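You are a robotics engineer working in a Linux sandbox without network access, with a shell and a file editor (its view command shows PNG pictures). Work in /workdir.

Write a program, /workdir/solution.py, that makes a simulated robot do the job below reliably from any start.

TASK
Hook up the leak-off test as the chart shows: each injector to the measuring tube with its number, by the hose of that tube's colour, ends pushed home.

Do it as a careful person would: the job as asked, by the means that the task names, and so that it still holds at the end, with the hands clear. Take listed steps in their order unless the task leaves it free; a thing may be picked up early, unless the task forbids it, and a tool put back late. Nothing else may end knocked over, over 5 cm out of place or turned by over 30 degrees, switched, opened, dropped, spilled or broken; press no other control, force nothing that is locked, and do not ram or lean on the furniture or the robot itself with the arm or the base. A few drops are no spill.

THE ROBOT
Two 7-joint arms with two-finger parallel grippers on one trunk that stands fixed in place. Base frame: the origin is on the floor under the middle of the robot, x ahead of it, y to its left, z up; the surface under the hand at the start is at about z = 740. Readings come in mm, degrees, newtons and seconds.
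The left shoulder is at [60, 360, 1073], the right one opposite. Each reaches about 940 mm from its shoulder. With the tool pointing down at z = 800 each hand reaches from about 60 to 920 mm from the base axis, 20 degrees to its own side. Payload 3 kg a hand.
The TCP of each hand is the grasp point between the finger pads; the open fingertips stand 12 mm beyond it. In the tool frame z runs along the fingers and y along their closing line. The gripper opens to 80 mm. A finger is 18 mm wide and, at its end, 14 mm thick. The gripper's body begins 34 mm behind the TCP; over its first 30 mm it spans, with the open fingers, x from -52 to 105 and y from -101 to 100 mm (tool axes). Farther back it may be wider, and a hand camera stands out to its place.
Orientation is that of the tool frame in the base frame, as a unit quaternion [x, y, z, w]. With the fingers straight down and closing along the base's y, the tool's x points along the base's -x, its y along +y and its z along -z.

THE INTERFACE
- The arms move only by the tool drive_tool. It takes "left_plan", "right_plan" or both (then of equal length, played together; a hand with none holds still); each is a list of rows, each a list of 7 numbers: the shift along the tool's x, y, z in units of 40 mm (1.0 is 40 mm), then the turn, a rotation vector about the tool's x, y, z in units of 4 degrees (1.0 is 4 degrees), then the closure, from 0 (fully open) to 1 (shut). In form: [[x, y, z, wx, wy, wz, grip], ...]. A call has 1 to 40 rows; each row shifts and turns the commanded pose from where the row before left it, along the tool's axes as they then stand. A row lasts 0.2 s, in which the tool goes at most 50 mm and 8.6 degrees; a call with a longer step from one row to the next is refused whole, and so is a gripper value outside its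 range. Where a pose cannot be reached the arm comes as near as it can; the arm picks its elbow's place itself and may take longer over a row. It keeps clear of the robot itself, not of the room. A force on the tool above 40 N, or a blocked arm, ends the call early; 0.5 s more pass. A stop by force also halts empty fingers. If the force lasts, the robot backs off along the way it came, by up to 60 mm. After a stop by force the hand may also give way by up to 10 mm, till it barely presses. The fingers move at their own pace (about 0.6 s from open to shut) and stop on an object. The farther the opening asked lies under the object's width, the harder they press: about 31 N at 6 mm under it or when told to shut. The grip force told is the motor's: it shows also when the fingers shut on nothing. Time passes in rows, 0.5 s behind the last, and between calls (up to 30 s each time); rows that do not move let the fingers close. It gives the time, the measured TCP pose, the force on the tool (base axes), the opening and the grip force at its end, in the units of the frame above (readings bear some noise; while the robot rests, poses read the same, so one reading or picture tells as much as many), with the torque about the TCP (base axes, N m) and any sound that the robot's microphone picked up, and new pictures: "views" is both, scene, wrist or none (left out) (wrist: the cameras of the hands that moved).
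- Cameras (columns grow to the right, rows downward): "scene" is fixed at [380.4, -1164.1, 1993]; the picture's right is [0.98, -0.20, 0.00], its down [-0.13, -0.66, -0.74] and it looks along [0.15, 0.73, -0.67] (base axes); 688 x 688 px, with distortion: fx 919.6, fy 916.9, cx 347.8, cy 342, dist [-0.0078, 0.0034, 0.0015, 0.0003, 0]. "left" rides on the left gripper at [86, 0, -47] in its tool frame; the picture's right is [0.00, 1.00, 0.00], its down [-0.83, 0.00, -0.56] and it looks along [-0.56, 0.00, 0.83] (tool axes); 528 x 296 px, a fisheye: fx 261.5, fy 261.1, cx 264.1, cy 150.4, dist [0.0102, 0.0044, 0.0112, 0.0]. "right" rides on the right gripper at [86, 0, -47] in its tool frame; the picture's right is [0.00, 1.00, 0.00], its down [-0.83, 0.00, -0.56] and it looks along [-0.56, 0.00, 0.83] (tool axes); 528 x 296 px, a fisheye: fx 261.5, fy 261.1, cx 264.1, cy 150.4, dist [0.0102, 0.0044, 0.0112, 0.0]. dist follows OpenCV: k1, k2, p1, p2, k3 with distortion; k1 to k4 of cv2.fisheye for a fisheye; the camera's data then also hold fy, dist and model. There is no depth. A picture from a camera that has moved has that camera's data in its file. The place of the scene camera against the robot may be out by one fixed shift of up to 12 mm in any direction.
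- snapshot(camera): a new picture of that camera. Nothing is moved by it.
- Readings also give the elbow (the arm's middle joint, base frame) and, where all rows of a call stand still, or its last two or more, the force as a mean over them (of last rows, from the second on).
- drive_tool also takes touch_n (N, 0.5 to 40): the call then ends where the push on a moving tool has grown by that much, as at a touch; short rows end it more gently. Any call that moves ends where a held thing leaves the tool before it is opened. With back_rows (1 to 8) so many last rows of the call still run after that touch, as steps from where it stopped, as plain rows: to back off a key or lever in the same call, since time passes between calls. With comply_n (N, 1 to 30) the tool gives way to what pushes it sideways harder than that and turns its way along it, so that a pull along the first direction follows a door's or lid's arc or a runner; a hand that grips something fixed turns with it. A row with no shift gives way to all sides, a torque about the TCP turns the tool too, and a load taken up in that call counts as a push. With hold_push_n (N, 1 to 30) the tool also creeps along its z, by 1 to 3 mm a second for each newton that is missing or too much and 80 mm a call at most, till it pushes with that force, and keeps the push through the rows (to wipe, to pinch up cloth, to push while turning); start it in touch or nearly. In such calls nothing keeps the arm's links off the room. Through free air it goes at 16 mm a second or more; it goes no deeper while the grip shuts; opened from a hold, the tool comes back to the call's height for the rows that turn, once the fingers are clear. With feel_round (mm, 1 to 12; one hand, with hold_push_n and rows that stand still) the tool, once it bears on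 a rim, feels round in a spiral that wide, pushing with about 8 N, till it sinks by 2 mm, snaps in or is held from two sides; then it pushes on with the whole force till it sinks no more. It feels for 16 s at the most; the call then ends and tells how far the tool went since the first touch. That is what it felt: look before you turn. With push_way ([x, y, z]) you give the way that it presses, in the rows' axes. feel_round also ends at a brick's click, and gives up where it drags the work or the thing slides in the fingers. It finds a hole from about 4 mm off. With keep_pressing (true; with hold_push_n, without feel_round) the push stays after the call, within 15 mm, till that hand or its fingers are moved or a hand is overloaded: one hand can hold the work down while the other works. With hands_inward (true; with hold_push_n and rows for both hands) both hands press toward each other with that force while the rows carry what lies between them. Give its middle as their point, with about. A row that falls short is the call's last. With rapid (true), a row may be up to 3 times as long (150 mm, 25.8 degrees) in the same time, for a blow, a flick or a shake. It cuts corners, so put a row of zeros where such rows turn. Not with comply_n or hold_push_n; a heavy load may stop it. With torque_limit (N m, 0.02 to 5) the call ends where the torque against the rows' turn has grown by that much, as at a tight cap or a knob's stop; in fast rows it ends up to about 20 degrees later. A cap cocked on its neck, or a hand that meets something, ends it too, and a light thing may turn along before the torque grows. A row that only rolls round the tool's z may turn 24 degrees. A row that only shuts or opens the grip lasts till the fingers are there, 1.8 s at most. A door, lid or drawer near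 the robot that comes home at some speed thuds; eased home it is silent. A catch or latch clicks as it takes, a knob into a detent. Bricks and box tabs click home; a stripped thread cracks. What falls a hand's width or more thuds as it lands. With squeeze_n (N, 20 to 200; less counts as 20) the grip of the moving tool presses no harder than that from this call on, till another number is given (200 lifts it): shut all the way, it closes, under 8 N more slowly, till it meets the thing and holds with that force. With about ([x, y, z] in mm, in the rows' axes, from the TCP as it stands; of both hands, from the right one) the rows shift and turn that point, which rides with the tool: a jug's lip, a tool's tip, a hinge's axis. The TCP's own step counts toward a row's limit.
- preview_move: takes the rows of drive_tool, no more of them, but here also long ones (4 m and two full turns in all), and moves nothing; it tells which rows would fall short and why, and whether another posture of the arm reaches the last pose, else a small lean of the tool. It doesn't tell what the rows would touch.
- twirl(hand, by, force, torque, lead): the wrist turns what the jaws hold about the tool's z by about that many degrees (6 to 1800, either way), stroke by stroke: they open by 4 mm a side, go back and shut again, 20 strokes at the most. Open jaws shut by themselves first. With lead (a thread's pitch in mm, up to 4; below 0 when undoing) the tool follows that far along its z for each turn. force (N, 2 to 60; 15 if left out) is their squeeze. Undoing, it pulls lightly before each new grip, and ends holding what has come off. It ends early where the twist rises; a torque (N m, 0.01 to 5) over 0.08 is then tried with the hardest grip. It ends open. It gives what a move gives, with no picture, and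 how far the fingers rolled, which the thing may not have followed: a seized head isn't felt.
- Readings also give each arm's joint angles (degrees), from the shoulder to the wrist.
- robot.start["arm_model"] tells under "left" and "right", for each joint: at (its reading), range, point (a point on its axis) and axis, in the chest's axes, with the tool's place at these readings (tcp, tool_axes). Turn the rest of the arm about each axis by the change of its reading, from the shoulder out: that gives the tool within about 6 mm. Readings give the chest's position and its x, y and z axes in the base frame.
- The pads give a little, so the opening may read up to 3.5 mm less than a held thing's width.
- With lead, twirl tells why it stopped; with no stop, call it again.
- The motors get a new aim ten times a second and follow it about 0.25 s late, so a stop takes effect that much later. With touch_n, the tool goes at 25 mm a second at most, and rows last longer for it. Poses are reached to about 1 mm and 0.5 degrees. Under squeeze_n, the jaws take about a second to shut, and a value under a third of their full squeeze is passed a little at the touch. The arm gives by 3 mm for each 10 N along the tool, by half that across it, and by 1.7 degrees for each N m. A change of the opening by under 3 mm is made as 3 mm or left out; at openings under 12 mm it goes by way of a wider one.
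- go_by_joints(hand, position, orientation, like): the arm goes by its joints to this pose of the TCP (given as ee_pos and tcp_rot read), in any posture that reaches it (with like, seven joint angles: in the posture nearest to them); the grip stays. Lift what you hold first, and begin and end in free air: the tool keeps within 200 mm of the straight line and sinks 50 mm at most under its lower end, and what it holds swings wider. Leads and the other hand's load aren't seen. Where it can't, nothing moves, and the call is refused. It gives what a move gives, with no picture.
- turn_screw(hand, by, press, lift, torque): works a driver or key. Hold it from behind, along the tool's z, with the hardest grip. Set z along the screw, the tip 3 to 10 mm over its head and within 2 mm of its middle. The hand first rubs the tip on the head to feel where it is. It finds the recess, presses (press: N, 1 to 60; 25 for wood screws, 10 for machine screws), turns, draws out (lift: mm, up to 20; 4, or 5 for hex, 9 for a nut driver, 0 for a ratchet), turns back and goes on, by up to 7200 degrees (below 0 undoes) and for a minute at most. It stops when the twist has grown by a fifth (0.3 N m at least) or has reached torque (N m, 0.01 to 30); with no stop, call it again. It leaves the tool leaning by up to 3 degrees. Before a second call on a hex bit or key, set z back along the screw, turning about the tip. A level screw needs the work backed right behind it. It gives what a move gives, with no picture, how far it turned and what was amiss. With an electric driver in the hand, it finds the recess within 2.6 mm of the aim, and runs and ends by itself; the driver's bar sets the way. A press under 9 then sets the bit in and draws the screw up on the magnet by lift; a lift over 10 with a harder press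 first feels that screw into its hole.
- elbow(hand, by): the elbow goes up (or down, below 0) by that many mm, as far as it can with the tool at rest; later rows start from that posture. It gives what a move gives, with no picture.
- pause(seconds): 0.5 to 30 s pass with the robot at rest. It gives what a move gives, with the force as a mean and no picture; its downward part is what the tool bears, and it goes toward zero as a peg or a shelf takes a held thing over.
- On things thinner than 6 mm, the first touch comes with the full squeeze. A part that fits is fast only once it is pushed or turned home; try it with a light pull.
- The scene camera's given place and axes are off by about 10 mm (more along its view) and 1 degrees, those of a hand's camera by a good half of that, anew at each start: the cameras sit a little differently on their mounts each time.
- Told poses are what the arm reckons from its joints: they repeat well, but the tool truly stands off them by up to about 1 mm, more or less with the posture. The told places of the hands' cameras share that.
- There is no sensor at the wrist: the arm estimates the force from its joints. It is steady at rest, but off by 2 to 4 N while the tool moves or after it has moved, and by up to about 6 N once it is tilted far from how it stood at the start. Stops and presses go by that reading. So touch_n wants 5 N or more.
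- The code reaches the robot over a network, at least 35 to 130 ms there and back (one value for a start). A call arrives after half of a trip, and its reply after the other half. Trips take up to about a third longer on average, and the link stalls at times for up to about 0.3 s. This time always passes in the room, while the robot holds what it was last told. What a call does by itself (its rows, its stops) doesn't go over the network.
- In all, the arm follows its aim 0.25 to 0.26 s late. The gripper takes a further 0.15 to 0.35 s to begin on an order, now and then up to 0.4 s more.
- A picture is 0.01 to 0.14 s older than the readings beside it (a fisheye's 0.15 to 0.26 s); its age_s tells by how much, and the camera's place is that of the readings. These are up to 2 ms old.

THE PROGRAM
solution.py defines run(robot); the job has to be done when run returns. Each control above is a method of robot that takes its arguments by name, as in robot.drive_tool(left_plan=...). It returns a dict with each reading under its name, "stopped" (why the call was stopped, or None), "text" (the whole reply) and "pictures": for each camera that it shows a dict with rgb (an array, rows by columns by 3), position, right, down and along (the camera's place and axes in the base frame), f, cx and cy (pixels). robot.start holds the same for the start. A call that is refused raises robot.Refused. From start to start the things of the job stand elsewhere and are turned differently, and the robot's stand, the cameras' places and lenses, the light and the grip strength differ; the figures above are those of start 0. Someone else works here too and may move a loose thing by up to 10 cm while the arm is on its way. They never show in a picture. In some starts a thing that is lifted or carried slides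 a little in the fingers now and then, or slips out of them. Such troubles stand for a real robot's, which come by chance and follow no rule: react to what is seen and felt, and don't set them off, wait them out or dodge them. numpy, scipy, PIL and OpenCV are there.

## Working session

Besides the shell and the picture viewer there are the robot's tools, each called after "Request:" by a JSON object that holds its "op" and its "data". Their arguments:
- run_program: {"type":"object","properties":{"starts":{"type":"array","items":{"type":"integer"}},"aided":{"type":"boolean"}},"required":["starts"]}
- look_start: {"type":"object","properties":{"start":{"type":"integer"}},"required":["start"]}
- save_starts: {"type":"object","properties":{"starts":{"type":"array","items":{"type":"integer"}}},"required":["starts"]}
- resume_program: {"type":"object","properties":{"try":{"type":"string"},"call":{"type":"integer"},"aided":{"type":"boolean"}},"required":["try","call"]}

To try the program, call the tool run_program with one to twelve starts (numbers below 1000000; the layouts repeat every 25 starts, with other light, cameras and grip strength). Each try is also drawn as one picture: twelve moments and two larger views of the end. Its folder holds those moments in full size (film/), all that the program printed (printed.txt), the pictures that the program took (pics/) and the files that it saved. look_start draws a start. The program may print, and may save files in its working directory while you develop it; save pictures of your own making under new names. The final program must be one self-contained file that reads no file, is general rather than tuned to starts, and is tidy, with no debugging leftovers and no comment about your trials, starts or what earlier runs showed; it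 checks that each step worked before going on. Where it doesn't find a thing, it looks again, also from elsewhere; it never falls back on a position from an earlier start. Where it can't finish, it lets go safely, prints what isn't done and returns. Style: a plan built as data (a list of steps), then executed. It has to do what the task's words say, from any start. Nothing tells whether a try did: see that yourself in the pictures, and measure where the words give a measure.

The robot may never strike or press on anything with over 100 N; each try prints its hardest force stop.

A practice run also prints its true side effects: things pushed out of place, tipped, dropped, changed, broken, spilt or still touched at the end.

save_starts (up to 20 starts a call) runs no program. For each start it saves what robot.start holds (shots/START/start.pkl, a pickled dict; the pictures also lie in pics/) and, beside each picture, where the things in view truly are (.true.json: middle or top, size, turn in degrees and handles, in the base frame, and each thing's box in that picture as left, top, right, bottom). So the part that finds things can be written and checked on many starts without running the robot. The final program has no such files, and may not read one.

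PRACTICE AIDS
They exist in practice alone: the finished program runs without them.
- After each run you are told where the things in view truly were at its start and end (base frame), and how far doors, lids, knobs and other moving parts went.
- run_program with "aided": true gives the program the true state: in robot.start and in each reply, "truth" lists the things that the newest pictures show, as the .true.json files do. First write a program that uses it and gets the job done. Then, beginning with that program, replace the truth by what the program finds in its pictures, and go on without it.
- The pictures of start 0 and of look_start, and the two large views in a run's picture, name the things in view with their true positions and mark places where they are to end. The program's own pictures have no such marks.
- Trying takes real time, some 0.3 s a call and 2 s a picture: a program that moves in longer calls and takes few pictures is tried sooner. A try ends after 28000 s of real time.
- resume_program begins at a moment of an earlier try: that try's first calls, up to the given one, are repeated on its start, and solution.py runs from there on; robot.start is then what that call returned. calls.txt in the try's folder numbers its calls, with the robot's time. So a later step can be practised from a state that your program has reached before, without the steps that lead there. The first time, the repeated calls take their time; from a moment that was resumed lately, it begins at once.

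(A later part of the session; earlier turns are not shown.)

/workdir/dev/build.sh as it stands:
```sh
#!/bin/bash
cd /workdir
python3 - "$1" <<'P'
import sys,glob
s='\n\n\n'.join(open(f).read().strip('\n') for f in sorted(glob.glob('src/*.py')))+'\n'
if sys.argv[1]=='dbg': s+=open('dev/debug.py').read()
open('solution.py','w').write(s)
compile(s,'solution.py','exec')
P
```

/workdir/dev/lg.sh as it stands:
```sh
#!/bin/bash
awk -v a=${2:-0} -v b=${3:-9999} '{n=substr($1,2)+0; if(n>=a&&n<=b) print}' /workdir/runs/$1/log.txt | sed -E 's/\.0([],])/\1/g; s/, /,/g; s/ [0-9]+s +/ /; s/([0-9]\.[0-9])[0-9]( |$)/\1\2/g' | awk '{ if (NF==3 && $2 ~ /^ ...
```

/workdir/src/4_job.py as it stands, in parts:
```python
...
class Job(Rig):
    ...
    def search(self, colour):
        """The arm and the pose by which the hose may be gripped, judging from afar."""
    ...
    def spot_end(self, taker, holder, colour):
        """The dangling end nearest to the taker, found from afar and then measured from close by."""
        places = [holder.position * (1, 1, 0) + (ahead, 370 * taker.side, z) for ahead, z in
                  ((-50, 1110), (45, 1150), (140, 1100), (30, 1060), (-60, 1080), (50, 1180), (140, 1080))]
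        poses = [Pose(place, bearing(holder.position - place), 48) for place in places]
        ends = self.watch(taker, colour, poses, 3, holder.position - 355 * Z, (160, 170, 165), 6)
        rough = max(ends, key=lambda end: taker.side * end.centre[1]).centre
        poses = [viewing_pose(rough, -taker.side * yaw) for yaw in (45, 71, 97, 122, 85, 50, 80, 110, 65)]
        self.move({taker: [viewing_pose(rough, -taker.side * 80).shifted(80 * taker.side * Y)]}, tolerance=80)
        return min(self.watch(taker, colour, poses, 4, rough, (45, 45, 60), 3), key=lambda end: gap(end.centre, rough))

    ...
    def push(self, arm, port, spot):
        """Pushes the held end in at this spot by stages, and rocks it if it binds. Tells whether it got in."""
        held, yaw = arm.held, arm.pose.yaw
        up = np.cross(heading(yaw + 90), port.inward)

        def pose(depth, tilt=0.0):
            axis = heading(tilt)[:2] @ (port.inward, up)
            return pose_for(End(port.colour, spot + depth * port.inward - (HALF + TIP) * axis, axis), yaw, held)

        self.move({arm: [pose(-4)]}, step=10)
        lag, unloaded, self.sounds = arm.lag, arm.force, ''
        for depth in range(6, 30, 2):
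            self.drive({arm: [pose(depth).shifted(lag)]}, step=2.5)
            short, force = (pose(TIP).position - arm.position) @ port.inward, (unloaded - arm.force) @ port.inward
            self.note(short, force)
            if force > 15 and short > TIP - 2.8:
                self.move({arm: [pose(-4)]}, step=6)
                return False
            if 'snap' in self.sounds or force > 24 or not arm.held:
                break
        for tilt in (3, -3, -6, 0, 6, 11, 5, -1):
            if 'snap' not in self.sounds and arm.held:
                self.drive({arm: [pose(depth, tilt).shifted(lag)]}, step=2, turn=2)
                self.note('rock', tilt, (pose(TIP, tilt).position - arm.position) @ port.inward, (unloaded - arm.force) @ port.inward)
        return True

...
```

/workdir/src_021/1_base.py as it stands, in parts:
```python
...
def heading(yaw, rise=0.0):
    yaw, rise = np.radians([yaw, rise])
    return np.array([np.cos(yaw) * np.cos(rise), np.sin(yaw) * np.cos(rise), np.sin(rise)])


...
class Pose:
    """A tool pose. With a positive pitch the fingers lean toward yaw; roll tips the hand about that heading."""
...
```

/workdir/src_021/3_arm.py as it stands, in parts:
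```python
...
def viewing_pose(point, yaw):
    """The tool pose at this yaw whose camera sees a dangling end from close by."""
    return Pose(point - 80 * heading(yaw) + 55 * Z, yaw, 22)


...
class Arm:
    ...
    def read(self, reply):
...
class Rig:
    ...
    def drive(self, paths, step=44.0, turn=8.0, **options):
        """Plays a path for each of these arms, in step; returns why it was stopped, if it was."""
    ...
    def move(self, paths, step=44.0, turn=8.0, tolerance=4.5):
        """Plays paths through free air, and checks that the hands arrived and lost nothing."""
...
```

```bash
cd /workdir && python3 - <<'E'
import re
p='src/3_arm.py'; s=open(p).read()
s=s.replace('''    """The tool pose at this yaw whose camera sees a dangling end from close by."""
    return Pose(point - 80 * heading(yaw) + 55 * Z, yaw, 22)
''','''    """The tool pose at this yaw whose camera sees a dangling end from close by, with the wrist clear of the hose."""
    pitch = 13 + abs(yaw) / 5
    return Pose(point - 80 * heading(yaw) + (77 - pitch) * Z, yaw, pitch)
''')
open(p,'w').write(s)
p='src/4_job.py'; s=open(p).read()
s=s.replace("for yaw in (45, 71, 97, 122, 85, 50, 80, 110, 65)]","for yaw in (45, 70, 95, 118, 85, 50, 80, 110, 65)]")
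open(p,'w').write(s)
E
python3 dev/fake.py "range(0,25,3)" 2>&1 | tail -20; dev/lg.sh 021_start3 120 260 220
```

```text
0 t 648 elbows 3 byj 3 max j3 39 margins [99, 36, 99, 32, 42, 35, 43]
Setback: no part of the blue hose lies open to a grip
Setback: no part of the blue hose lies open to a grip
Setback: no part of the blue hose lies open to a grip
Setback: no part of the blue hose lies open to a grip
Setback: no part of the blue hose lies open to a grip
Setback: no part of the blue hose lies open to a grip
Setback: no part of the blue hose lies open to a grip
Setback: no part of the blue hose lies open to a grip
Setback: the dangling green end points the wrong way
Not done: blue hose to tube 2
Not done: blue hose to injector 2
3 t 570 elbows 2 byj 1 max j3 34 margins [99, 51, 99, 29, 33, 27, 44]
6 t 597 elbows 3 byj 2 max j3 40 margins [99, 49, 99, 35, 50, 33, 49]
9 t 603 elbows 3 byj 3 max j3 40 margins [99, 56, 99, 22, 48, 38, 44]
12 t 614 elbows 6 byj 4 max j3 34 margins [99, 58, 99, 33, 43, 35, 44]
15 t 594 elbows 2 byj 2 max j3 37 margins [99, 59, 99, 28, 42, 35, 44]
18 t 599 elbows 2 byj 3 max j3 36 margins [99, 60, 99, 28, 42, 36, 45]
21 t 608 elbows 4 byj 5 max j3 44 margins [99, 50, 99, 19, 45, 34, 43]
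24 t 596 elbows 2 byj 2 max j3 42 margins [99, 49, 99, 30, 53, 39, 48]
(5.7,22.6)(3.2,22.6)(1.8,23.9)(-0.0,25.1)#124 rock 3 -1.0 23.5
#125 rock -3 -1.2 22.4
#126 rock -6 -5.0 10.7
#127 rock 0 -5.2 10.3
#128 rock 6 -4.7 13.0
#129 rock 11 -4.3 14.1
#130 rock 5 -5.4 10.9
#131 rock -1 -5.6 5.8
#133 XX plug the end did not snap into tube 1
#142 moved 630
#144 moved 1536
#146 moved 1270
#148 moved 1353
#150 moved 35
#154 ends [v150 v152 v154] [[[621,15,943] 1.00]] true [[[620,14,944] 1]]
#159 moved 56
#165 ends [v159 v161 v163 v165] [End(r [621.2,15.6,942.9] [-1,0,-100] s0.98)] true [[[623,16,943] 1]]
#171 gauge R was [-0.2,0,0.3] 0deg now [2.8,0,0.3] y 0.7 true [-1.2,0.3,1.8] tilt 1 grip 32.2 12.9
#171 took R P([621,8,951] 90 58 1) [8,27,19,110,74,46,-124]
#171 plug tube 1
#174 gauge R was [2.8,0,0.3] 0deg now [-0.5,0,0.3] y 0.5 true [-1.9,0,1.8] tilt 91 grip 32.2 12.9
#174 aim End(r [2.4,0,9] [85,0,53] s0.98) [0.7,-0.6,0] True
(7.8,12.7)(7.3,15.6)(5.4,6.1)(4.6,11.4)(3.9,15.5)(3.1,18.3)(0.4,15.6)#188 seated 0.9
#190 plug injector 1
#193 gauge L was [0.4,0,-0.3] 0deg now [0.2,0,-0.3] y 1.0 true [1.3,1.3,-0.9] tilt 6 grip 31.7 12.9
#193 aim End(r [3.3,0,8.9] [85,0,53] s0.98) [-1.5,-1.5,0.7] True
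(10.5,10.9)(7.7,10.7)(7.7,13.6)(7.3,15.9)#199 drive L P([794,-50,900] -45 58 0) err [0.5,0.3,-5.1] F [9.2,2,-8.9] o 12.9 [4,64,44,78,44,-11,-85]
#200 drive L P([794,-50,900] -45 58 0) err [-1.8,-0.5,4.7] F [3.7,3.6,-2.9] o 12.9 [4,62,44,79,45,-10,-85]
#202 XX plug a hand did not get where it was sent
#202 unplug t1
#207 shut R P([772,-169,882] 180 -32 0) z 881.1 F [-0.4,-2.3,0.6] o 12.9
#208 !! R ['heard: pop']
#208 plug tube 1
#211 gauge R was [0,0,0] 0deg now [-0.3,0,-0] y 0.5 true [-0.5,0.1,0.3] tilt 92 grip 32.0 12.9
#211 aim End(r [2.8,0,8.9] [85,0,53] s0.00) [0.7,-0.6,-0] True
(5.5,5.1)(5.0,11.1)(4.4,14.6)(2.2,14.4)(0.4,15.1)#221 seated 1.0
#223 plug injector 1
#226 gauge L was [0.2,0,-0.3] 0deg now [3.4,0,-0.3] y 1.0 true [3.7,0.9,0.3] tilt 1 grip 32.0 12.9
#226 aim End(r [6.1,0,10.6] [85,0,53] s0.98) [-1.1,-1.1,0.3] True
(7.0,5.0)(6.1,7.3)(5.6,9.9)(5.0,11.8)(4.2,14.6)(3.9,16.6)(3.5,18.6)(0.4,16.4)#239 seated 0.9
#246 [0.9 1.00]
#246 pick blue
#249 -> best_hold [25.6 L P([711,184,755] 0 20 0) Pc(z742 s0.7 c0.00)]
#256 -> best_hold [6.7 L P([714,183,755] 352 20 0) Pc(z742 s0.9 c0.00)]
```

```bash
cd /workdir && python3 - <<'E'
p='src/4_job.py'; s=open(p).read()
s=s.replace('''                self.move({arm: [pose(-4)]}, step=6)
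                return False''','''                self.drive({arm: [pose(-8)]}, step=6)
                return False''')
open(p,'w').write(s)
E
dev/build.sh dbg
```

```text
(no output)
```

Request:
{"op": "run_program", "data": {"starts": [1,2,4,5,6,7,8,10,11], "aided": true}}

```text
start 1: the program ran to its end; ended at 700 s after 502 calls; force stops 0; side effects: none; picture: runs/025_start1/film.png
truly, at the start (base frame, mm): red hose middle [624.0, -216.0, 743.0]; red hose end middle [538.0, -92.0, 747.0], turned 51.0 degrees; red hose end middle [583.0, -70.0, 747.0], turned -165.0 degrees; blue hose middle [643.0, 143.0, 743.0]; blue hose end middle [624.0, -3.0, 747.0], turned 163.0 degrees; blue hose end middle [674.0, -8.0, 747.0], turned 146.0 degrees; yellow hose middle [467.0, 119.0, 741.0]; yellow hose end middle [525.0, -21.0, 747.0], turned -148.0 degrees; yellow hose end middle [567.0, 6.0, 747.0], turned -148.0 degrees; green hose middle [704.0, -281.0, 749.0]; green hose end middle [636.0, -153.0, 747.0], turned -156.0 degrees; green hose end middle [680.0, -130.0, 747.0], turned 50.0 degrees
truly, at the end (base frame, mm): red hose middle [692.0, -85.0, 825.0]; red hose end middle [730.0, -167.0, 874.0], turned -90.0 degrees; red hose end middle [750.0, -53.0, 878.0], turned -148.0 degrees; blue hose middle [680.0, -88.0, 827.0]; blue hose end middle [750.0, 12.0, 878.0], turned -149.0 degrees; blue hose end middle [730.0, -209.0, 875.0], turned -90.0 degrees; yellow hose middle [684.0, -77.0, 843.0]; yellow hose end middle [729.0, -251.0, 875.0], turned -91.0 degrees; yellow hose end middle [750.0, 77.0, 878.0], turned -169.0 degrees; green hose middle [709.0, -80.0, 915.0]; green hose end middle [731.0, -293.0, 875.0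], turned 89.0 degrees; green hose end middle [750.0, 142.0, 878.0], turned 28.0 degrees
calls 502 pics 146 sim 700.3 real 1418

start 2: the program ran to its end; ended at 687 s after 502 calls; force stops 0; side effects: none; picture: runs/025_start2/film.png
truly, at the start (base frame, mm): red hose middle [592.0, -174.0, 743.0]; red hose end middle [497.0, -57.0, 747.0], turned 55.0 degrees; red hose end middle [540.0, -32.0, 747.0], turned -162.0 degrees; blue hose middle [633.0, 342.0, 743.0]; blue hose end middle [619.0, 192.0, 747.0], turned 169.0 degrees; blue hose end middle [669.0, 196.0, 747.0], turned 110.0 degrees; yellow hose middle [545.0, 243.0, 743.0]; yellow hose end middle [484.0, 104.0, 747.0], turned 134.0 degrees; yellow hose end middle [533.0, 92.0, 747.0], turned 160.0 degrees; green hose middle [668.0, -104.0, 743.0]; green hose end middle [620.0, 37.0, 747.0], turned -176.0 degrees; green hose end middle [669.0, 47.0, 747.0], turned 18.0 degrees
truly, at the end (base frame, mm): red hose middle [683.0, -4.0, 823.0]; red hose end middle [731.0, -67.0, 875.0], turned -91.0 degrees; red hose end middle [750.0, 47.0, 878.0], turned -146.0 degrees; blue hose middle [680.0, 18.0, 834.0]; blue hose end middle [750.0, 112.0, 879.0], turned 3.0 degrees; blue hose end middle [730.0, -109.0, 875.0], turned 89.0 degrees; yellow hose middle [670.0, 28.0, 853.0]; yellow hose end middle [750.0, 177.0, 880.0], turned -154.0 degrees; yellow hose end middle [729.0, -151.0, 876.0], turned -89.0 degrees; green hose middle [719.0, 27.0, 902.0]; green hose end middle [729.0, -192.0, 875.0], turned 88.0 degrees; green hose end middle [750.0, 243.0, 879.0], turned 35.0 degrees
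calls 502 pics 143 sim 686.6 real 1366

start 4: the program ran to its end; ended at 899 s after 599 calls; force stops 0; side effects: none; picture: runs/025_start4/film.png
truly, at the start (base frame, mm): red hose middle [579.0, -143.0, 744.0]; red hose end middle [491.0, -20.0, 747.0], turned -156.0 degrees; red hose end middle [536.0, 0.0, 747.0], turned -154.0 degrees; blue hose middle [587.0, 204.0, 743.0]; blue hose end middle [606.0, 50.0, 747.0], turned -161.0 degrees; blue hose end middle [647.0, 78.0, 747.0], turned -163.0 degrees; yellow hose middle [510.0, 332.0, 743.0]; yellow hose end middle [507.0, 181.0, 747.0], turned 149.0 degrees; yellow hose end middle [556.0, 188.0, 747.0], turned -178.0 degrees; green hose middle [596.0, -199.0, 746.0]; green hose end middle [626.0, -52.0, 748.0], turned -82.0 degrees; green hose end middle [672.0, -68.0, 747.0], turned -111.0 degrees
truly, at the end (base frame, mm): red hose middle [787.0, -47.0, 911.0]; red hose end middle [730.0, -67.0, 875.0], turned 90.0 degrees; red hose end middle [750.0, 47.0, 879.0], turned 35.0 degrees; blue hose middle [703.0, 8.0, 833.0]; blue hose end middle [750.0, 112.0, 879.0], turned -38.0 degrees; blue hose end middle [730.0, -109.0, 874.0], turned 89.0 degrees; yellow hose middle [699.0, 23.0, 838.0]; yellow hose end middle [729.0, -151.0, 876.0], turned -90.0 degrees; yellow hose end middle [750.0, 177.0, 879.0], turned 168.0 degrees; green hose middle [708.0, 22.0, 907.0]; green hose end middle [750.0, 243.0, 879.0], turned -145.0 degrees; green hose end middle [730.0, -192.0, 875.0], turned -92.0 degrees
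Setback: #212 the dangling blue end points the wrong way
Setback: #230 no dangling end of the blue hose is seen
Setback: #407 the end did not snap into injector 3
calls 599 pics 171 sim 899.1 real 1806

start 5: the program ran to its end; ended at 703 s after 489 calls; force stops 0; side effects: none; picture: runs/025_start5/film.png
truly, at the start (base frame, mm): red hose middle [626.0, -123.0, 743.0]; red hose end middle [646.0, 23.0, 747.0], turned 18.0 degrees; red hose end middle [695.0, 14.0, 747.0], turned 163.0 degrees; blue hose middle [747.0, 346.0, 743.0]; blue hose end middle [690.0, 219.0, 747.0], turned 119.0 degrees; blue hose end middle [716.0, 192.0, 747.0], turned 167.0 degrees; yellow hose middle [657.0, 243.0, 743.0]; yellow hose end middle [582.0, 111.0, 747.0], turned 9.0 degrees; yellow hose end middle [632.0, 95.0, 747.0], turned 158.0 degrees; green hose middle [750.0, -256.0, 743.0]; green hose end middle [672.0, -127.0, 747.0], turned -169.0 degrees; green hose end middle [718.0, -108.0, 747.0], turned 23.0 degrees
truly, at the end (base frame, mm): red hose middle [809.0, -12.0, 867.0]; red hose end middle [800.0, 47.0, 878.0], turned -145.0 degrees; red hose end middle [779.0, -67.0, 874.0], turned -91.0 degrees; blue hose middle [763.0, 14.0, 864.0]; blue hose end middle [800.0, 112.0, 878.0], turned 64.0 degrees; blue hose end middle [781.0, -109.0, 875.0], turned 90.0 degrees; yellow hose middle [755.0, 12.0, 866.0]; yellow hose end middle [800.0, 178.0, 878.0], turned 32.0 degrees; yellow hose end middle [780.0, -151.0, 875.0], turned 89.0 degrees; green hose middle [755.0, 27.0, 893.0]; green hose end middle [780.0, -192.0, 875.0], turned -92.0 degrees; green hose end middle [800.0, 243.0, 879.0], turned -145.0 degrees
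calls 489 pics 139 sim 703.2 real 1369

start 6: the program ran to its end; ended at 708 s after 494 calls; force stops 0; side effects: none; picture: runs/025_start6/film.png
truly, at the start (base frame, mm): red hose middle [658.0, -336.0, 744.0]; red hose end middle [557.0, -220.0, 747.0], turned 38.0 degrees; red hose end middle [619.0, -189.0, 747.0], turned -34.0 degrees; blue hose middle [727.0, 256.0, 743.0]; blue hose end middle [661.0, 126.0, 747.0], turned 143.0 degrees; blue hose end middle [706.0, 104.0, 747.0], turned 130.0 degrees; yellow hose middle [488.0, 195.0, 722.0]; yellow hose end middle [533.0, 53.0, 747.0], turned -149.0 degrees; yellow hose end middle [576.0, 81.0, 747.0], turned -147.0 degrees; green hose middle [662.0, -215.0, 743.0]; green hose end middle [660.0, -63.0, 747.0], turned 160.0 degrees; green hose end middle [709.0, -73.0, 747.0], turned 17.0 degrees
truly, at the end (base frame, mm): red hose middle [839.0, -147.0, 909.0]; red hose end middle [779.0, -167.0, 875.0], turned 90.0 degrees; red hose end middle [800.0, -53.0, 878.0], turned 36.0 degrees; blue hose middle [754.0, -87.0, 851.0]; blue hose end middle [800.0, 12.0, 878.0], turned 17.0 degrees; blue hose end middle [780.0, -209.0, 875.0], turned 89.0 degrees; yellow hose middle [742.0, -80.0, 843.0]; yellow hose end middle [779.0, -251.0, 875.0], turned -90.0 degrees; yellow hose end middle [800.0, 77.0, 878.0], turned -179.0 degrees; green hose middle [758.0, -80.0, 908.0]; green hose end middle [801.0, 142.0, 879.0], turned -144.0 degrees; green hose end middle [780.0, -293.0, 876.0], turned -91.0 degrees
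calls 494 pics 139 sim 707.8 real 1361

start 7: the program ran to its end; ended at 696 s after 509 calls; force stops 0; side effects: none; picture: runs/025_start7/film.png
truly, at the start (base frame, mm): red hose middle [519.0, -170.0, 743.0]; red hose end middle [510.0, -20.0, 747.0], turned 19.0 degrees; red hose end middle [560.0, -25.0, 747.0], turned 163.0 degrees; blue hose middle [665.0, 323.0, 743.0]; blue hose end middle [613.0, 186.0, 747.0], turned 151.0 degrees; blue hose end middle [661.0, 170.0, 747.0], turned 133.0 degrees; yellow hose middle [545.0, 251.0, 743.0]; yellow hose end middle [526.0, 101.0, 747.0], turned 143.0 degrees; yellow hose end middle [576.0, 103.0, 747.0], turned 176.0 degrees; green hose middle [606.0, -217.0, 743.0]; green hose end middle [627.0, -68.0, 747.0], turned 153.0 degrees; green hose end middle [675.0, -83.0, 747.0], turned -9.0 degrees
truly, at the end (base frame, mm): red hose middle [684.0, -12.0, 819.0]; red hose end middle [751.0, 47.0, 879.0], turned 34.0 degrees; red hose end middle [730.0, -67.0, 874.0], turned 87.0 degrees; blue hose middle [693.0, 21.0, 836.0]; blue hose end middle [751.0, 112.0, 879.0], turned 0.0 degrees; blue hose end middle [731.0, -109.0, 875.0], turned 90.0 degrees; yellow hose middle [671.0, 20.0, 855.0]; yellow hose end middle [750.0, 177.0, 878.0], turned -150.0 degrees; yellow hose end middle [729.0, -151.0, 876.0], turned -90.0 degrees; green hose middle [711.0, 31.0, 881.0]; green hose end middle [750.0, 243.0, 879.0], turned 35.0 degrees; green hose end middle [731.0, -192.0, 875.0], turned 90.0 degrees
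calls 509 pics 147 sim 696.4 real 1367

start 8: the program ran to its end; ended at 800 s after 558 calls; force stops 0; side effects: none; picture: runs/025_start8/film.png
truly, at the start (base frame, mm): red hose middle [507.0, -246.0, 743.0]; red hose end middle [511.0, -95.0, 747.0], turned 12.0 degrees; red hose end middle [558.0, -105.0, 747.0], turned 160.0 degrees; blue hose middle [674.0, 319.0, 744.0]; blue hose end middle [629.0, 185.0, 747.0], turned 145.0 degrees; blue hose end middle [674.0, 163.0, 747.0], turned 136.0 degrees; yellow hose middle [597.0, 212.0, 743.0]; yellow hose end middle [509.0, 89.0, 747.0], turned 114.0 degrees; yellow hose end middle [554.0, 67.0, 747.0], turned 148.0 degrees; green hose middle [559.0, -238.0, 745.0]; green hose end middle [646.0, -109.0, 747.0], turned -39.0 degrees; green hose end middle [658.0, -136.0, 747.0], turned -32.0 degrees
truly, at the end (base frame, mm): red hose middle [680.0, -2.0, 823.0]; red hose end middle [729.0, -67.0, 874.0], turned -90.0 degrees; red hose end middle [750.0, 47.0, 879.0], turned -146.0 degrees; blue hose middle [723.0, 19.0, 857.0]; blue hose end middle [750.0, 112.0, 879.0], turned 74.0 degrees; blue hose end middle [729.0, -109.0, 875.0], turned 89.0 degrees; yellow hose middle [690.0, 13.0, 847.0]; yellow hose end middle [750.0, 177.0, 879.0], turned 64.0 degrees; yellow hose end middle [730.0, -151.0, 875.0], turned 89.0 degrees; green hose middle [711.0, 25.0, 900.0]; green hose end middle [730.0, -192.0, 875.0], turned -93.0 degrees; green hose end middle [750.0, 242.0, 878.0], turned -143.0 degrees
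Setback: #238 the end did not snap into tube 2
calls 558 pics 162 sim 799.9 real 1622

start 10: the program ran to its end; ended at 795 s after 543 calls; force stops 0; side effects: none; picture: runs/025_start10/film.png
truly, at the start (base frame, mm): red hose middle [466.0, -120.0, 740.0]; red hose end middle [495.0, 28.0, 747.0], turned -22.0 degrees; red hose end middle [541.0, 10.0, 747.0], turned -22.0 degrees; blue hose middle [610.0, 349.0, 746.0]; blue hose end middle [661.0, 209.0, 747.0], turned -107.0 degrees; blue hose end middle [678.0, 217.0, 748.0], turned -87.0 degrees; yellow hose middle [608.0, 222.0, 743.0]; yellow hose end middle [555.0, 83.0, 747.0], turned 159.0 degrees; yellow hose end middle [604.0, 69.0, 747.0], turned 162.0 degrees; green hose middle [564.0, -146.0, 743.0]; green hose end middle [607.0, -1.0, 747.0], turned 144.0 degrees; green hose end middle [651.0, -23.0, 747.0], turned -18.0 degrees
truly, at the end (base frame, mm): red hose middle [685.0, -9.0, 821.0]; red hose end middle [750.0, 47.0, 879.0], turned 34.0 degrees; red hose end middle [730.0, -67.0, 874.0], turned 87.0 degrees; blue hose middle [686.0, 11.0, 829.0]; blue hose end middle [751.0, 112.0, 879.0], turned 58.0 degrees; blue hose end middle [730.0, -109.0, 876.0], turned 90.0 degrees; yellow hose middle [681.0, 21.0, 851.0]; yellow hose end middle [751.0, 177.0, 879.0], turned -70.0 degrees; yellow hose end middle [730.0, -151.0, 874.0], turned 88.0 degrees; green hose middle [708.0, 21.0, 908.0]; green hose end middle [750.0, 242.0, 879.0], turned -145.0 degrees; green hose end middle [730.0, -192.0, 876.0], turned -92.0 degrees
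Setback: #344 no dangling end of the yellow hose is seen
calls 543 pics 157 sim 795.3 real 1571

start 11: the program ran to its end; ended at 765 s after 539 calls; force stops 0; side effects: none; picture: runs/025_start11/film.png
truly, at the start (base frame, mm): red hose middle [639.0, -302.0, 743.0]; red hose end middle [548.0, -179.0, 747.0], turned 137.0 degrees; red hose end middle [593.0, -161.0, 747.0], turned 174.0 degrees; blue hose middle [713.0, 175.0, 743.0]; blue hose end middle [669.0, 39.0, 747.0], turned 10.0 degrees; blue hose end middle [715.0, 20.0, 747.0], turned 134.0 degrees; yellow hose middle [645.0, 47.0, 743.0]; yellow hose end middle [645.0, -79.0, 747.0], turned 9.0 degrees; yellow hose end middle [691.0, -99.0, 747.0], turned 152.0 degrees; green hose middle [703.0, -318.0, 745.0]; green hose end middle [691.0, -168.0, 747.0], turned 175.0 degrees; green hose end middle [741.0, -172.0, 747.0], turned 169.0 degrees
truly, at the end (base frame, mm): red hose middle [732.0, -109.0, 822.0]; red hose end middle [780.0, -167.0, 875.0], turned -91.0 degrees; red hose end middle [800.0, -52.0, 879.0], turned -145.0 degrees; blue hose middle [751.0, -84.0, 857.0]; blue hose end middle [800.0, 13.0, 879.0], turned 22.0 degrees; blue hose end middle [781.0, -209.0, 875.0], turned 90.0 degrees; yellow hose middle [785.0, -87.0, 929.0]; yellow hose end middle [800.0, 77.0, 879.0], turned 118.0 degrees; yellow hose end middle [779.0, -251.0, 875.0], turned -97.0 degrees; green hose middle [750.0, -76.0, 889.0]; green hose end middle [779.0, -292.0, 875.0], turned -92.0 degrees; green hose end middle [800.0, 143.0, 879.0], turned -146.0 degrees
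Setback: #298 the dangling yellow end points the wrong way
Setback: #355 the dangling yellow end points the wrong way
Setback: #467 a hand did not get where it was sent
calls 539 pics 160 sim 765.4 real 1513
```

```bash
cd /workdir && cp -r src src_025; dev/lg.sh 025_start4 185 290 230; echo; dev/lg.sh 025_start4 375 450 260
```

```text
#187 gauge R was [-0.4,0,0.8] 0deg now [-0.4,0,0.8] y -0.5 true [-0.2,-0.7,1.1] tilt 13 grip 39.4 12.8
#187 took R P([590,95,1002] 90 70 4) [4,28,32,109,85,44,-125]
#188 elbow r [32] [16,25,17,109,90,49,-125]
#197 moved 0
#201 ends [v197 v199 v201] [[[606,22,950] 0.86]] true [[[607,23,950] 22]]
#206 moved 1
#212 ends [v206 v208 v210 v212] [End(b [607.2,22.8,950.1] [11,35,-93] s0.96)] true [[[607,23,950] 22]]
#212 XX take the dangling blue end points the wrong way
#218 moved 3
#222 ends [v218 v220 v222] [] true [[[685,-78,947] 21]]
#224 ends [v220 v222 v224] [[[684,-77,951] 0.59]] true [[[685,-78,947] 21]]
#226 ends [v222 v224 v226] [[[683,-83,949] 0.51]] true [[[685,-78,947] 21]]
#228 ends [v224 v226 v228] [[[683,-77,950] 0.65]] true [[[685,-78,947] 21]]
#230 ends [v226 v228 v230] [] true [[[685,-78,947] 21]]
#230 XX take no dangling end of the blue hose is seen
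#237 moved 0
#241 ends [v237 v239 v241] [[[670,-25,949] 0.87]] true [[[671,-24,948] 22]]
#246 moved 50
#252 ends [v246 v248 v250 v252] [End(b [670.8,-24.3,948.2] [35,13,-93] s0.95)] true [[[671,-24,948] 22]]
#258 gauge L was [-0.4,0,-0.2] 0deg now [1.1,0,-0.2] y -0.5 true [0.7,-0.8,-0.5] tilt 22 grip 38.7 12.8
#258 took L P([665,-19,953] -80 54 22) [0,33,36,106,91,16,-152]
#258 plug tube 2
#259 elbow l [36] [8,30,25,106,95,21,-152]
#262 gauge R was [-0.4,0,0.8] 0deg now [-0.4,0,0.8] y 0.7 true [1.1,0.2,0.1] tilt 93 grip 38.8 12.8
#262 aim End(b [2.2,0,9.5] [85,0,53] s0.95) [-0.5,0.7,0] True
(6.3,8.0)(5.6,10.5)(4.6,15.2)(3.9,18.9)(0.9,15.6)#272 seated 1.0
#274 drive R P([690,-560,1030] 45 0 0) err [1.4,0.4,-4.7] F [-0.1,-0.6,-0.5] o 22.9 [-8,23,-11,95,5,64,-66]
#274 plug injector 2
#277 gauge L was [1.1,0,-0.2] 0deg now [0.9,0,-0.2] y 0.0 true [1,-1,-0.6] tilt 1 grip 38.7 12.8
#277 aim End(b [3.9,0,9.3] [85,0,53] s0.95) [0.6,0.6,0.1] True
(7.2,5.6)(6.3,7.2)(5.8,9.9)(5.3,12.4)(4.6,15.3)(4.2,17.2)(1.1,15.0)#289 seated 0.9

(5.4,11.4)(4.7,14.0)(4.3,19.0)(0.2,16.0)#379 drive R P([723,-151,882] 180 -32 0) err [-1,0,0] F [-11,0.3,3.3] o 12.8 [13,33,1,110,-54,10,-115]
#382 seated 0.8
#384 plug injector 3
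#387 gauge L was [2.8,0,0.7] 0deg now [2.8,0,0.7] y 0.2 true [2.2,-0.3,4.9] tilt 5 grip 38.8 12.6
#387 aim End(y [5,0,11.1] [85,0,53] s0.92) [0.3,0.3,0.5] True
(7.0,6.7)(6.9,10.4)(6.9,14.1)(3.9,11.2)(3.9,14.5)(3.4,16.7)(3.0,21.1)(2.4,23.2)(1.8,25.7)#398 rock 3 1.4 23.4
#399 rock -3 0.5 22.9
#400 rock -6 0.0 22.9
#401 rock 0 -0.3 20.8
#402 rock 6 -0.8 19.5
#403 rock 11 -0.9 19.0
#404 rock 5 -2.1 19.4
#405 rock -1 -2.6 18.6
#407 XX plug the end did not snap into injector 3
#407 unplug t3
#412 shut R P([721,-151,883] 180 -32 0) z 881.8 F [-1.4,2.4,-0.7] o 12.8
#413 !! R ['heard: pop']
#415 !! L ['heard: thud']
#422 moved 25
#426 ends [v422 v424 v426] [[[632,-1,953] 0.73]] true [[[631,-2,949] 31]]
#428 ends [v424 v426 v428] [[[632,-0,952] 0.81] [[627,-62,932] 0.64]] true [[[631,-2,949] 31]]
#433 moved 0
#439 ends [v433 v435 v437 v439] [End(y [630.3,-2.5,949.5] [-23,-48,-84] s0.89)] true [[[631,-2,949] 31]]
#445 gauge L was [0.3,0,0.2] 0deg now [0,0,0.2] y -0.0 true [0.4,0.3,-0.7] tilt 32 grip 39.1 12.6
#445 took L P([633,7,954] -90 87 -15) [10,34,7,109,98,75,-128]
#445 plug tube 3
#448 gauge R was [0,0,0] 0deg now [0.3,0,0] y -0.2 true [0.2,0.5,0.7] tilt 86 grip 39.1 12.8
#448 aim End(y [3.2,0,9.1] [85,0,53] s0.00) [-0.3,0.5,-0] True
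(8.6,15.6)
```

```bash
cd /workdir && grep -c thud runs/025_start*/log.txt runs/021_start*/log.txt | tr '\n' ' '; echo; dev/lg.sh 025_start4 300 372 200; echo; dev/lg.sh 025_start8 175 240 240
```

```text
runs/025_start1/log.txt:0 runs/025_start10/log.txt:0 runs/025_start11/log.txt:0 runs/025_start2/log.txt:0 runs/025_start4/log.txt:1 runs/025_start5/log.txt:0 runs/025_start6/log.txt:0 runs/025_start7/log.txt:0 runs/025_start8/log.txt:1 runs/021_start0/log.txt:0 runs/021_start13/log.txt:0 runs/021_start16/log.txt:1 runs/021_start22/log.txt:0 runs/021_start3/log.txt:0 runs/021_start9/log.txt:0 
#306 -> best_hold [-58.0 L P([527,400,753] 278 0 0) Pc(z742 s1.0 c0.00)]
#311 shut L P([529,399,752] -82 0 0) z 752.4 F [-0.7,0.2,2.6] o 3.1
#318 moved 6
#322 ends [v318 v320 v322] [[[600,62,1075] 0.99]] true [[[599,63,1074] 2] [[613,-15,1229] 7]]
#327 moved 8
#333 ends [v327 v329 v331 v333] [End(y [599.4,63.5,1074.1] [3,-2,-100] s0.98)] true [[[600,63,1074] 2] [[629,-19,1232] 12]]
#339 gauge R was [-0,0,0.2] 0deg now [-0.5,0,0.2] y -0.2 true [0.2,-0.8,-0.3] tilt 2 grip 38.9 12.8
#339 took R P([597,58,1083] 90 57 -2) [11,15,21,110,68,44,-108]
#348 moved 0
#352 ends [v348 v350 v352] [[[640,12,946] 0.90]] true [[[641,12,943] 4]]
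#357 moved 15
#363 ends [v357 v359 v361 v363] [End(y [640.5,11.6,943.7] [7,0,-100] s0.92)] true [[[641,12,943] 4]]
#369 gauge L was [-0.4,0,0.7] 0deg now [2.8,0,0.7] y 0.5 true [1.3,0.3,4.5] tilt 5 grip 38.9 12.6
#369 took L P([641,18,952] -90 58 4) [14,26,8,110,78,49,-129]
#369 plug tube 3
#372 gauge R was [-0.5,0,0.2] 0deg now [-0,0,0.2] y 0.2 true [0.6,0.5,-0.7] tilt 89 grip 38.7 12.8
#372 aim End(y [2.9,0,9.2] [85,0,53] s0.98) [-0.1,-0.1,0] True

#176 moved 99
#178 moved 0
#184 ends [v178 v180 v182 v184] [End(b [614.2,79,1063.7] [4,-28,-96] s0.97)] true [[[589,-19,1265] 20] [[615,78,1063] 18]]
#190 gauge R was [-0.8,0,0] 0deg now [-0.3,0,0.1] y 1.7 true [-0.2,0.4,2.5] tilt 17 grip 35.4 12.8
#190 took R P([614,75,1073] 90 42 -3) [25,18,9,103,48,42,-90]
#199 moved 6
#203 ends [v199 v201 v203] [[[605,19,972] 0.82]] true [[[604,18,969] 9]]
#208 moved 5
#214 ends [v208 v210 v212 v214] [End(b [604.4,18.8,969.8] [3,-15,-99] s0.88)] true [[[604,18,969] 9]]
#220 gauge L was [-0.3,0,-0.2] 0deg now [0.2,0,-0.2] y -0.5 true [0.8,-1,0.6] tilt 9 grip 36.3 12.8
#220 took L P([605,25,976] -90 67 2) [7,21,14,117,84,56,-134]
#220 plug tube 2
#223 gauge R was [-0.3,0,0.1] 0deg now [-0,0,0.1] y 1.5 true [-0.6,-0.1,3.6] tilt 89 grip 35.7 12.8
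#223 aim End(b [2.9,0,9] [85,0,53] s0.97) [-0.7,-0.2,-0] True
(7.3,8.7)(7.3,14.7)(7.2,21.0)(7.2,26.6)#229 rock 3 7.3 27.2
#230 rock -3 6.7 26.8
#231 rock -6 6.8 23.9
#232 rock 0 6.8 27.8
#233 rock 6 7.0 26.0
#234 rock 11 7.1 26.3
#235 rock 5 6.3 22.9
#236 rock -1 6.2 22.5
#238 XX plug the end did not snap into tube 2
#240 !! R ['heard: thud']
```

```bash
cd /workdir && cat > dev/t38.py <<'E'
import sys,re,glob,numpy as np
rows=[]
for f in sorted(sum([glob.glob(f'/workdir/runs/{r}_start*/log.txt') for r in sys.argv[1:]],[])):
    name=f.split('/')[-2].replace('_start','/'); cur=None
    for l in open(f):
        w=l.split()
        if ' plug ' in l and 'XX' not in l and 'unplug' not in l: kind=w[3][0]+w[4]
        if ' gauge ' in l:
            m=re.search(r'now \[([^\]]*)\].*true \[([^\]]*)\] tilt (\S+)',l); g=(np.array(eval(m[2]))-np.array(eval(m[1])),float(m[3])) if m else None
        if ' aim ' in l: cur=dict(name=name+w[0]+kind,g=g,seq=[],n=[],rock=0,ok=None); rows.append(cur)
        elif cur is not None:
            if len(w)==4 and re.match(r'-?\d',w[2]): cur['seq'].append((float(w[2]),float(w[3]))); cur['n'].append(int(w[0][1:]))
            elif w[2]=='rock': cur['rock']+=1
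            elif w[2]=='seated': cur['ok']=1; cur=None
            elif 'XX' in l: cur['ok']=0; cur=None
plain=[]
for r in rows:
    parts=np.split(np.array(r['seq']),np.nonzero(np.diff(r['n'])>1)[0]+1); s=parts[0]
    if r['ok'] and len(parts)==1 and not r['rock'] and s[0,1]<9.5 and s[1,0]<s[0,0]-0.35: plain.append((r['name'][-2],*s[0],*s[1],*(s[2] if len(s)>2 else s[1]),s[:,1].max(),*(r['g'][0] if r['g'] else [0]*3))); continue
    print(r['name'],np.round(r['g'][0],1) if r['g'] else '',r['g'][1] if r['g'] else '','ok' if r['ok'] else 'FAIL','rock',r['rock'],' | '.join(' '.join(f'{a:.1f},{b:.0f}' for a,b in p[:5])+(f'..{p[-1][0]:.1f},{p[-1][1]:.0f}' if len(p)>5 else '') for p in parts))
for k in 'ti':
    P=np.array([p[1:] for p in plain if p[0]==k]); print(k,len(P)); print(np.percentile(P,[0,10,50,90,100],axis=0).round(1))
E
python3 dev/t38.py 021 025
```

```text
021/0#117t1 [-0.8 -0.   1. ] 90.0 ok rock 0 7.1,10 5.0,12 4.2,16 3.6,19 0.3,16
021/0#132i1 [ 0.5 -0.8 -1.8] 1.0 ok rock 0 8.1,10 6.4,7 6.2,10 5.7,13 5.0,17..0.8,15
021/0#230t2 [-1.3 -0.3 -1.5] 82.0 ok rock 1 6.3,6 4.8,8 3.8,14 3.2,17 2.9,22..2.9,28
021/0#386i3 [-0.2 -0.5  2.8] 3.0 ok rock 2 6.8,6 6.7,10 4.8,10 4.5,13 4.0,15..2.9,27
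021/13#134t1 [-0.6 -0.3  0.1] 89.0 ok rock 0 7.2,10 4.9,10 4.4,16 1.9,17 0.5,17
021/13#248t2 [ 0.4  0.1 -1.3] 89.0 ok rock 0 7.1,10 6.0,10 5.4,15 4.6,19 1.7,18
021/13#263i2 [0.2 0.2 1.1] 1.0 ok rock 0 8.0,7 7.9,10 7.9,13 7.9,17 | 7.2,6 6.1,7 5.7,10 5.1,13 4.6,15..-0.1,14
021/13#491i4 [ 0.9  0.3 -2.4] 1.0 ok rock 0 8.7,8 8.4,12 5.4,10 5.0,14 4.7,16..0.3,14
021/16#113t1 [ 0.7 -0.1 -0.6] 89.0 ok rock 0 6.8,10 5.0,11 4.4,16 3.7,19 1.0,16..-0.5,18
021/16#460t4 [-0.6 -0.3  5.8] 87.0 FAIL rock 8 7.3,9 7.3,15 7.1,21 6.2,24
021/16#508t4 [ 1.1 -0.4 -3.2] 92.0 ok rock 0 9.5,18 | 9.6,19 | 6.5,8 5.5,11 5.2,16 4.2,20 1.0,16
021/22#265i2 [-1.5 -0.8  6.8] 1.0 FAIL rock 8 7.1,5 7.0,9 7.0,12 7.0,16 6.9,19..6.3,24
021/22#330t2 [0.5 0.6 0.6] 92.0 ok rock 0 7.0,10 5.2,11 4.7,14 3.4,16 1.4,17..-0.7,18
021/22#346i2 [-1.3 -0.6  3. ] 1.0 FAIL rock 8 7.8,9 7.8,12 7.8,16 | 7.0,8 7.0,12 6.9,15 6.9,19 6.8,22..6.6,26
021/22#430i2 [ 1.4 -0.4 -5.2] 1.0 ok rock 0 10.2,12 10.2,15 | 10.2,13 10.2,16 | 8.7,8 8.0,10 6.8,11 6.4,14 6.0,16..0.9,18
021/22#539t3 [ 1.4  0.1 -2.4] 95.0 ok rock 0 10.0,19 | 9.9,19 | 6.4,9 5.8,14 4.9,18 4.4,20 2.7,22..1.0,25
021/22#667t4 [-0.1 -0.  -0.8] 86.0 ok rock 0 7.8,12 5.0,12 4.6,16 3.3,19 1.2,18..0.1,20
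021/3#110t1 [-2.   0.2  7.3] 88.0 FAIL rock 8 7.5,10 7.5,14 7.2,19 | 7.2,9 7.0,16 6.7,21 5.8,23 3.2,23..-0.1,25
021/3#174t1 [-1.4  0.   1.5] 91.0 ok rock 0 7.9,13 7.4,16 | 5.5,6 4.7,11 4.0,16 3.2,18 0.5,16
021/3#193i1 [ 1.1  1.3 -0.6] 6.0 FAIL rock 0 10.5,11 7.7,11 7.7,14 7.3,16
021/3#337i2 [-1.2  0.9  4.6] 0.0 ok rock 3 7.9,7 7.9,10 7.9,13 7.7,16 | 7.4,5 7.3,9 7.3,12 7.3,15 7.2,18..0.8,26
021/3#462i3 [-0.1  1.1 -0.1] 1.0 ok rock 0 6.6,5 6.5,9 5.3,10 5.3,12 4.5,15..-0.4,17
021/3#561t4 [-0.9 -0.1 -0.5] 89.0 ok rock 0 6.7,10 5.3,12 4.7,16 4.2,20 0.7,16
021/3#578i4 [ 1.   1.  -0.9] 10.0 ok rock 5 8.5,8 8.5,13 8.4,17 | 7.4,6 6.5,10 6.4,13 5.7,16 5.3,18..4.3,28
021/9#113t1 [-1.5 -0.7 -1.3] 91.0 ok rock 0 8.0,14 7.7,20 | 6.9,12 5.4,14 4.8,18 3.8,22 1.5,20..-0.3,22
021/9#134i1 [-1.5  1.  -2.2] 6.0 ok rock 2 9.0,10 9.0,14 9.0,17 | 9.0,12 9.0,16 | 8.6,8 7.9,12 7.5,15 | 9.1,11 9.1,14 9.1,18 | 7.4,8 6.1,7 5.8,10 5.2,13 4.4,17..3.5,26
021/9#497t4 [-0.7 -0.3 -1.1] 91.0 ok rock 0 7.8,12 4.9,10 4.5,15 2.4,16 0.3,16
021/9#512i4 [-2.   1.1 -1.7] 0.0 ok rock 0 8.8,10 8.7,14 8.7,18 | 8.7,5 8.7,9 8.7,13 8.7,17 | 7.5,8 6.3,8 4.8,12 4.4,14 4.0,17..-0.0,18
025/1#231t2 [-0.3 -0.7  0.2] 89.0 ok rock 0 7.3,14 5.0,11 4.2,15 3.8,20 0.3,17
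025/1#459t4 [0.2 0.1 0.8] 90.0 ok rock 0 7.4,10 7.3,16 | 5.9,6 5.1,8 4.1,13 3.3,17 1.1,17..-0.8,16
025/10#132i1 [ 0.  -0.9 -0.9] 1.0 ok rock 0 8.1,10 6.2,9 5.9,12 5.4,16 4.9,17..1.1,16
025/10#249i2 [ 0.4 -0.9 -1.3] 7.0 ok rock 2 9.9,11 9.9,15 9.9,18 | 10.1,12 10.1,16 | 8.2,8 6.3,10 5.9,12 5.5,14 5.0,18..4.5,24
025/10#381t3 [ 2.3  0.6 -0.8] 100.0 ok rock 3 10.3,23 | 10.4,23 | 7.5,8 6.9,15 6.1,18 5.6,23 4.9,28
025/10#501t4 [-0.1  0.4  0.2] 85.0 ok rock 0 8.7,12 8.7,18 | 7.1,10 7.0,17 3.8,15 3.1,20 2.0,22..-0.2,22
025/2#113t1 [-0.6  0.2  1.5] 88.0 ok rock 0 8.4,16 | 6.5,8 4.7,9 4.3,13 3.5,17 0.8,16..-1.2,16
025/2#341t3 [1.  0.2 0.4] 89.0 ok rock 0 7.1,10 5.0,11 4.3,15 3.4,19 0.5,16
025/2#454t4 [ 0.4 -0.7  1.3] 89.0 ok rock 0 8.1,10 8.0,16 | 6.7,7 5.5,10 4.6,14 3.9,18 0.8,18
025/2#473i4 [ 0.1 -0.2  0.2] 3.0 ok rock 0 8.0,7 8.0,11 8.0,14 7.9,18 | 6.6,7 5.5,7 5.0,8 4.4,12 4.0,15..-0.1,16
025/4#110t1 [ 0.9 -0.1 -0.2] 90.0 ok rock 0 7.2,10 5.4,11 4.4,16 2.7,16 0.7,16
025/4#387i3 [-0.6 -0.3  4.2] 5.0 FAIL rock 8 7.0,7 6.9,10 6.9,14 3.9,11 3.9,14..1.8,26
025/4#448t3 [-0.1  0.5  0.7] 86.0 ok rock 0 8.7,16 | 7.3,12 7.1,18 3.9,12 3.5,18 0.5,18
025/4#576i4 [ 0.1 -0.6  0.1] 0.0 ok rock 0 7.0,4 6.8,7 5.8,9 5.0,13 4.7,14..0.8,16
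025/5#108t1 [ 1.8  0.8 -1. ] 92.0 ok rock 0 7.0,10 5.2,9 4.7,13 3.6,18 0.9,16
025/6#112t1 [ 0.2 -0.6 -0.2] 88.0 ok rock 0 6.9,10 6.8,17 3.5,17 3.0,18 0.2,18
025/6#128i1 [-0.2 -0.6  0.2] 1.0 ok rock 0 7.5,6 7.5,9 5.8,10 5.4,13 4.9,15..0.1,17
025/6#454t4 [ 0.  -0.  -0.3] 86.0 ok rock 0 7.2,11 4.2,10 3.7,15 1.8,16 -0.1,16
025/7#234t2 [-2.  -0.4  1.4] 89.0 ok rock 0 7.6,13 7.5,21 | 6.3,6 5.4,9 4.7,13 3.8,17 1.5,16..-0.7,18
025/7#350t3 [-2.8 -1.1  1.3] 87.0 ok rock 0 8.1,13 8.1,20 | 6.5,6 4.3,8 3.4,12 1.8,14 -0.0,14
025/7#369i3 [-0.6  0.1  0.1] 2.0 ok rock 0 7.3,6 7.2,9 5.6,11 5.2,13 4.4,15..-0.0,15
025/7#467t4 [-1.6 -0.8  0.1] 88.0 ok rock 0 7.3,10 7.3,18 | 6.1,6 4.6,7 4.2,12 3.6,16 1.0,15..-0.9,16
025/8#111t1 [ 0.4  0.7 -0.9] 89.0 ok rock 0 5.9,8 5.6,11 4.4,16 2.9,17 1.6,17
025/8#223t2 [-0.6 -0.1  3.5] 89.0 FAIL rock 8 7.3,9 7.3,15 7.2,21 7.2,27
025/8#285t2 [-0.2  0.4  0. ] 88.0 ok rock 0 7.8,12 4.7,10 4.4,15 3.8,19 1.3,17
025/8#410i3 [-0.5 -0.7  1.8] 1.0 ok rock 0 8.1,8 8.1,13 8.1,17 | 6.8,7 5.7,9 5.3,13 4.6,16 4.2,19..0.1,18
025/8#531i4 [ 0.5 -0.8 -0.1] 1.0 ok rock 0 8.8,10 8.8,15 | 7.2,4 6.3,8 5.9,10 5.3,12 4.7,16..0.2,16
t 34
[[ 5.4  4.6  4.5  7.3  3.5 13.1 15.1 -1.5 -0.6 -3.6]
 [ 5.6  6.2  4.7  9.6  3.9 13.3 15.6 -0.7 -0.4 -1.5]
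 [ 6.2  7.5  5.2 11.1  4.4 15.  17.4  0.3  0.2 -0.4]
 [ 6.8  8.7  5.6 12.2  4.7 16.2 19.5  1.4  0.9  0.5]
 [ 7.2  9.4  6.1 13.1  5.5 16.4 20.4  1.9  1.7  1.1]]
i 42
[[ 6.4  1.6  5.3  3.9  4.9  6.4 13.4 -2.7 -1.6 -2.2]
 [ 6.8  4.6  5.7  6.3  5.1  8.6 16.  -0.6 -1.1 -0.8]
 [ 7.2  6.   6.3  7.6  5.6 10.4 18.   0.3 -0.2 -0. ]
 [ 7.9  7.4  7.2  9.6  6.2 12.  19.7  1.2  0.7  0.9]
 [ 8.8  8.   7.4 10.6  6.8 13.  23.5  1.6  1.   1.2]]
```

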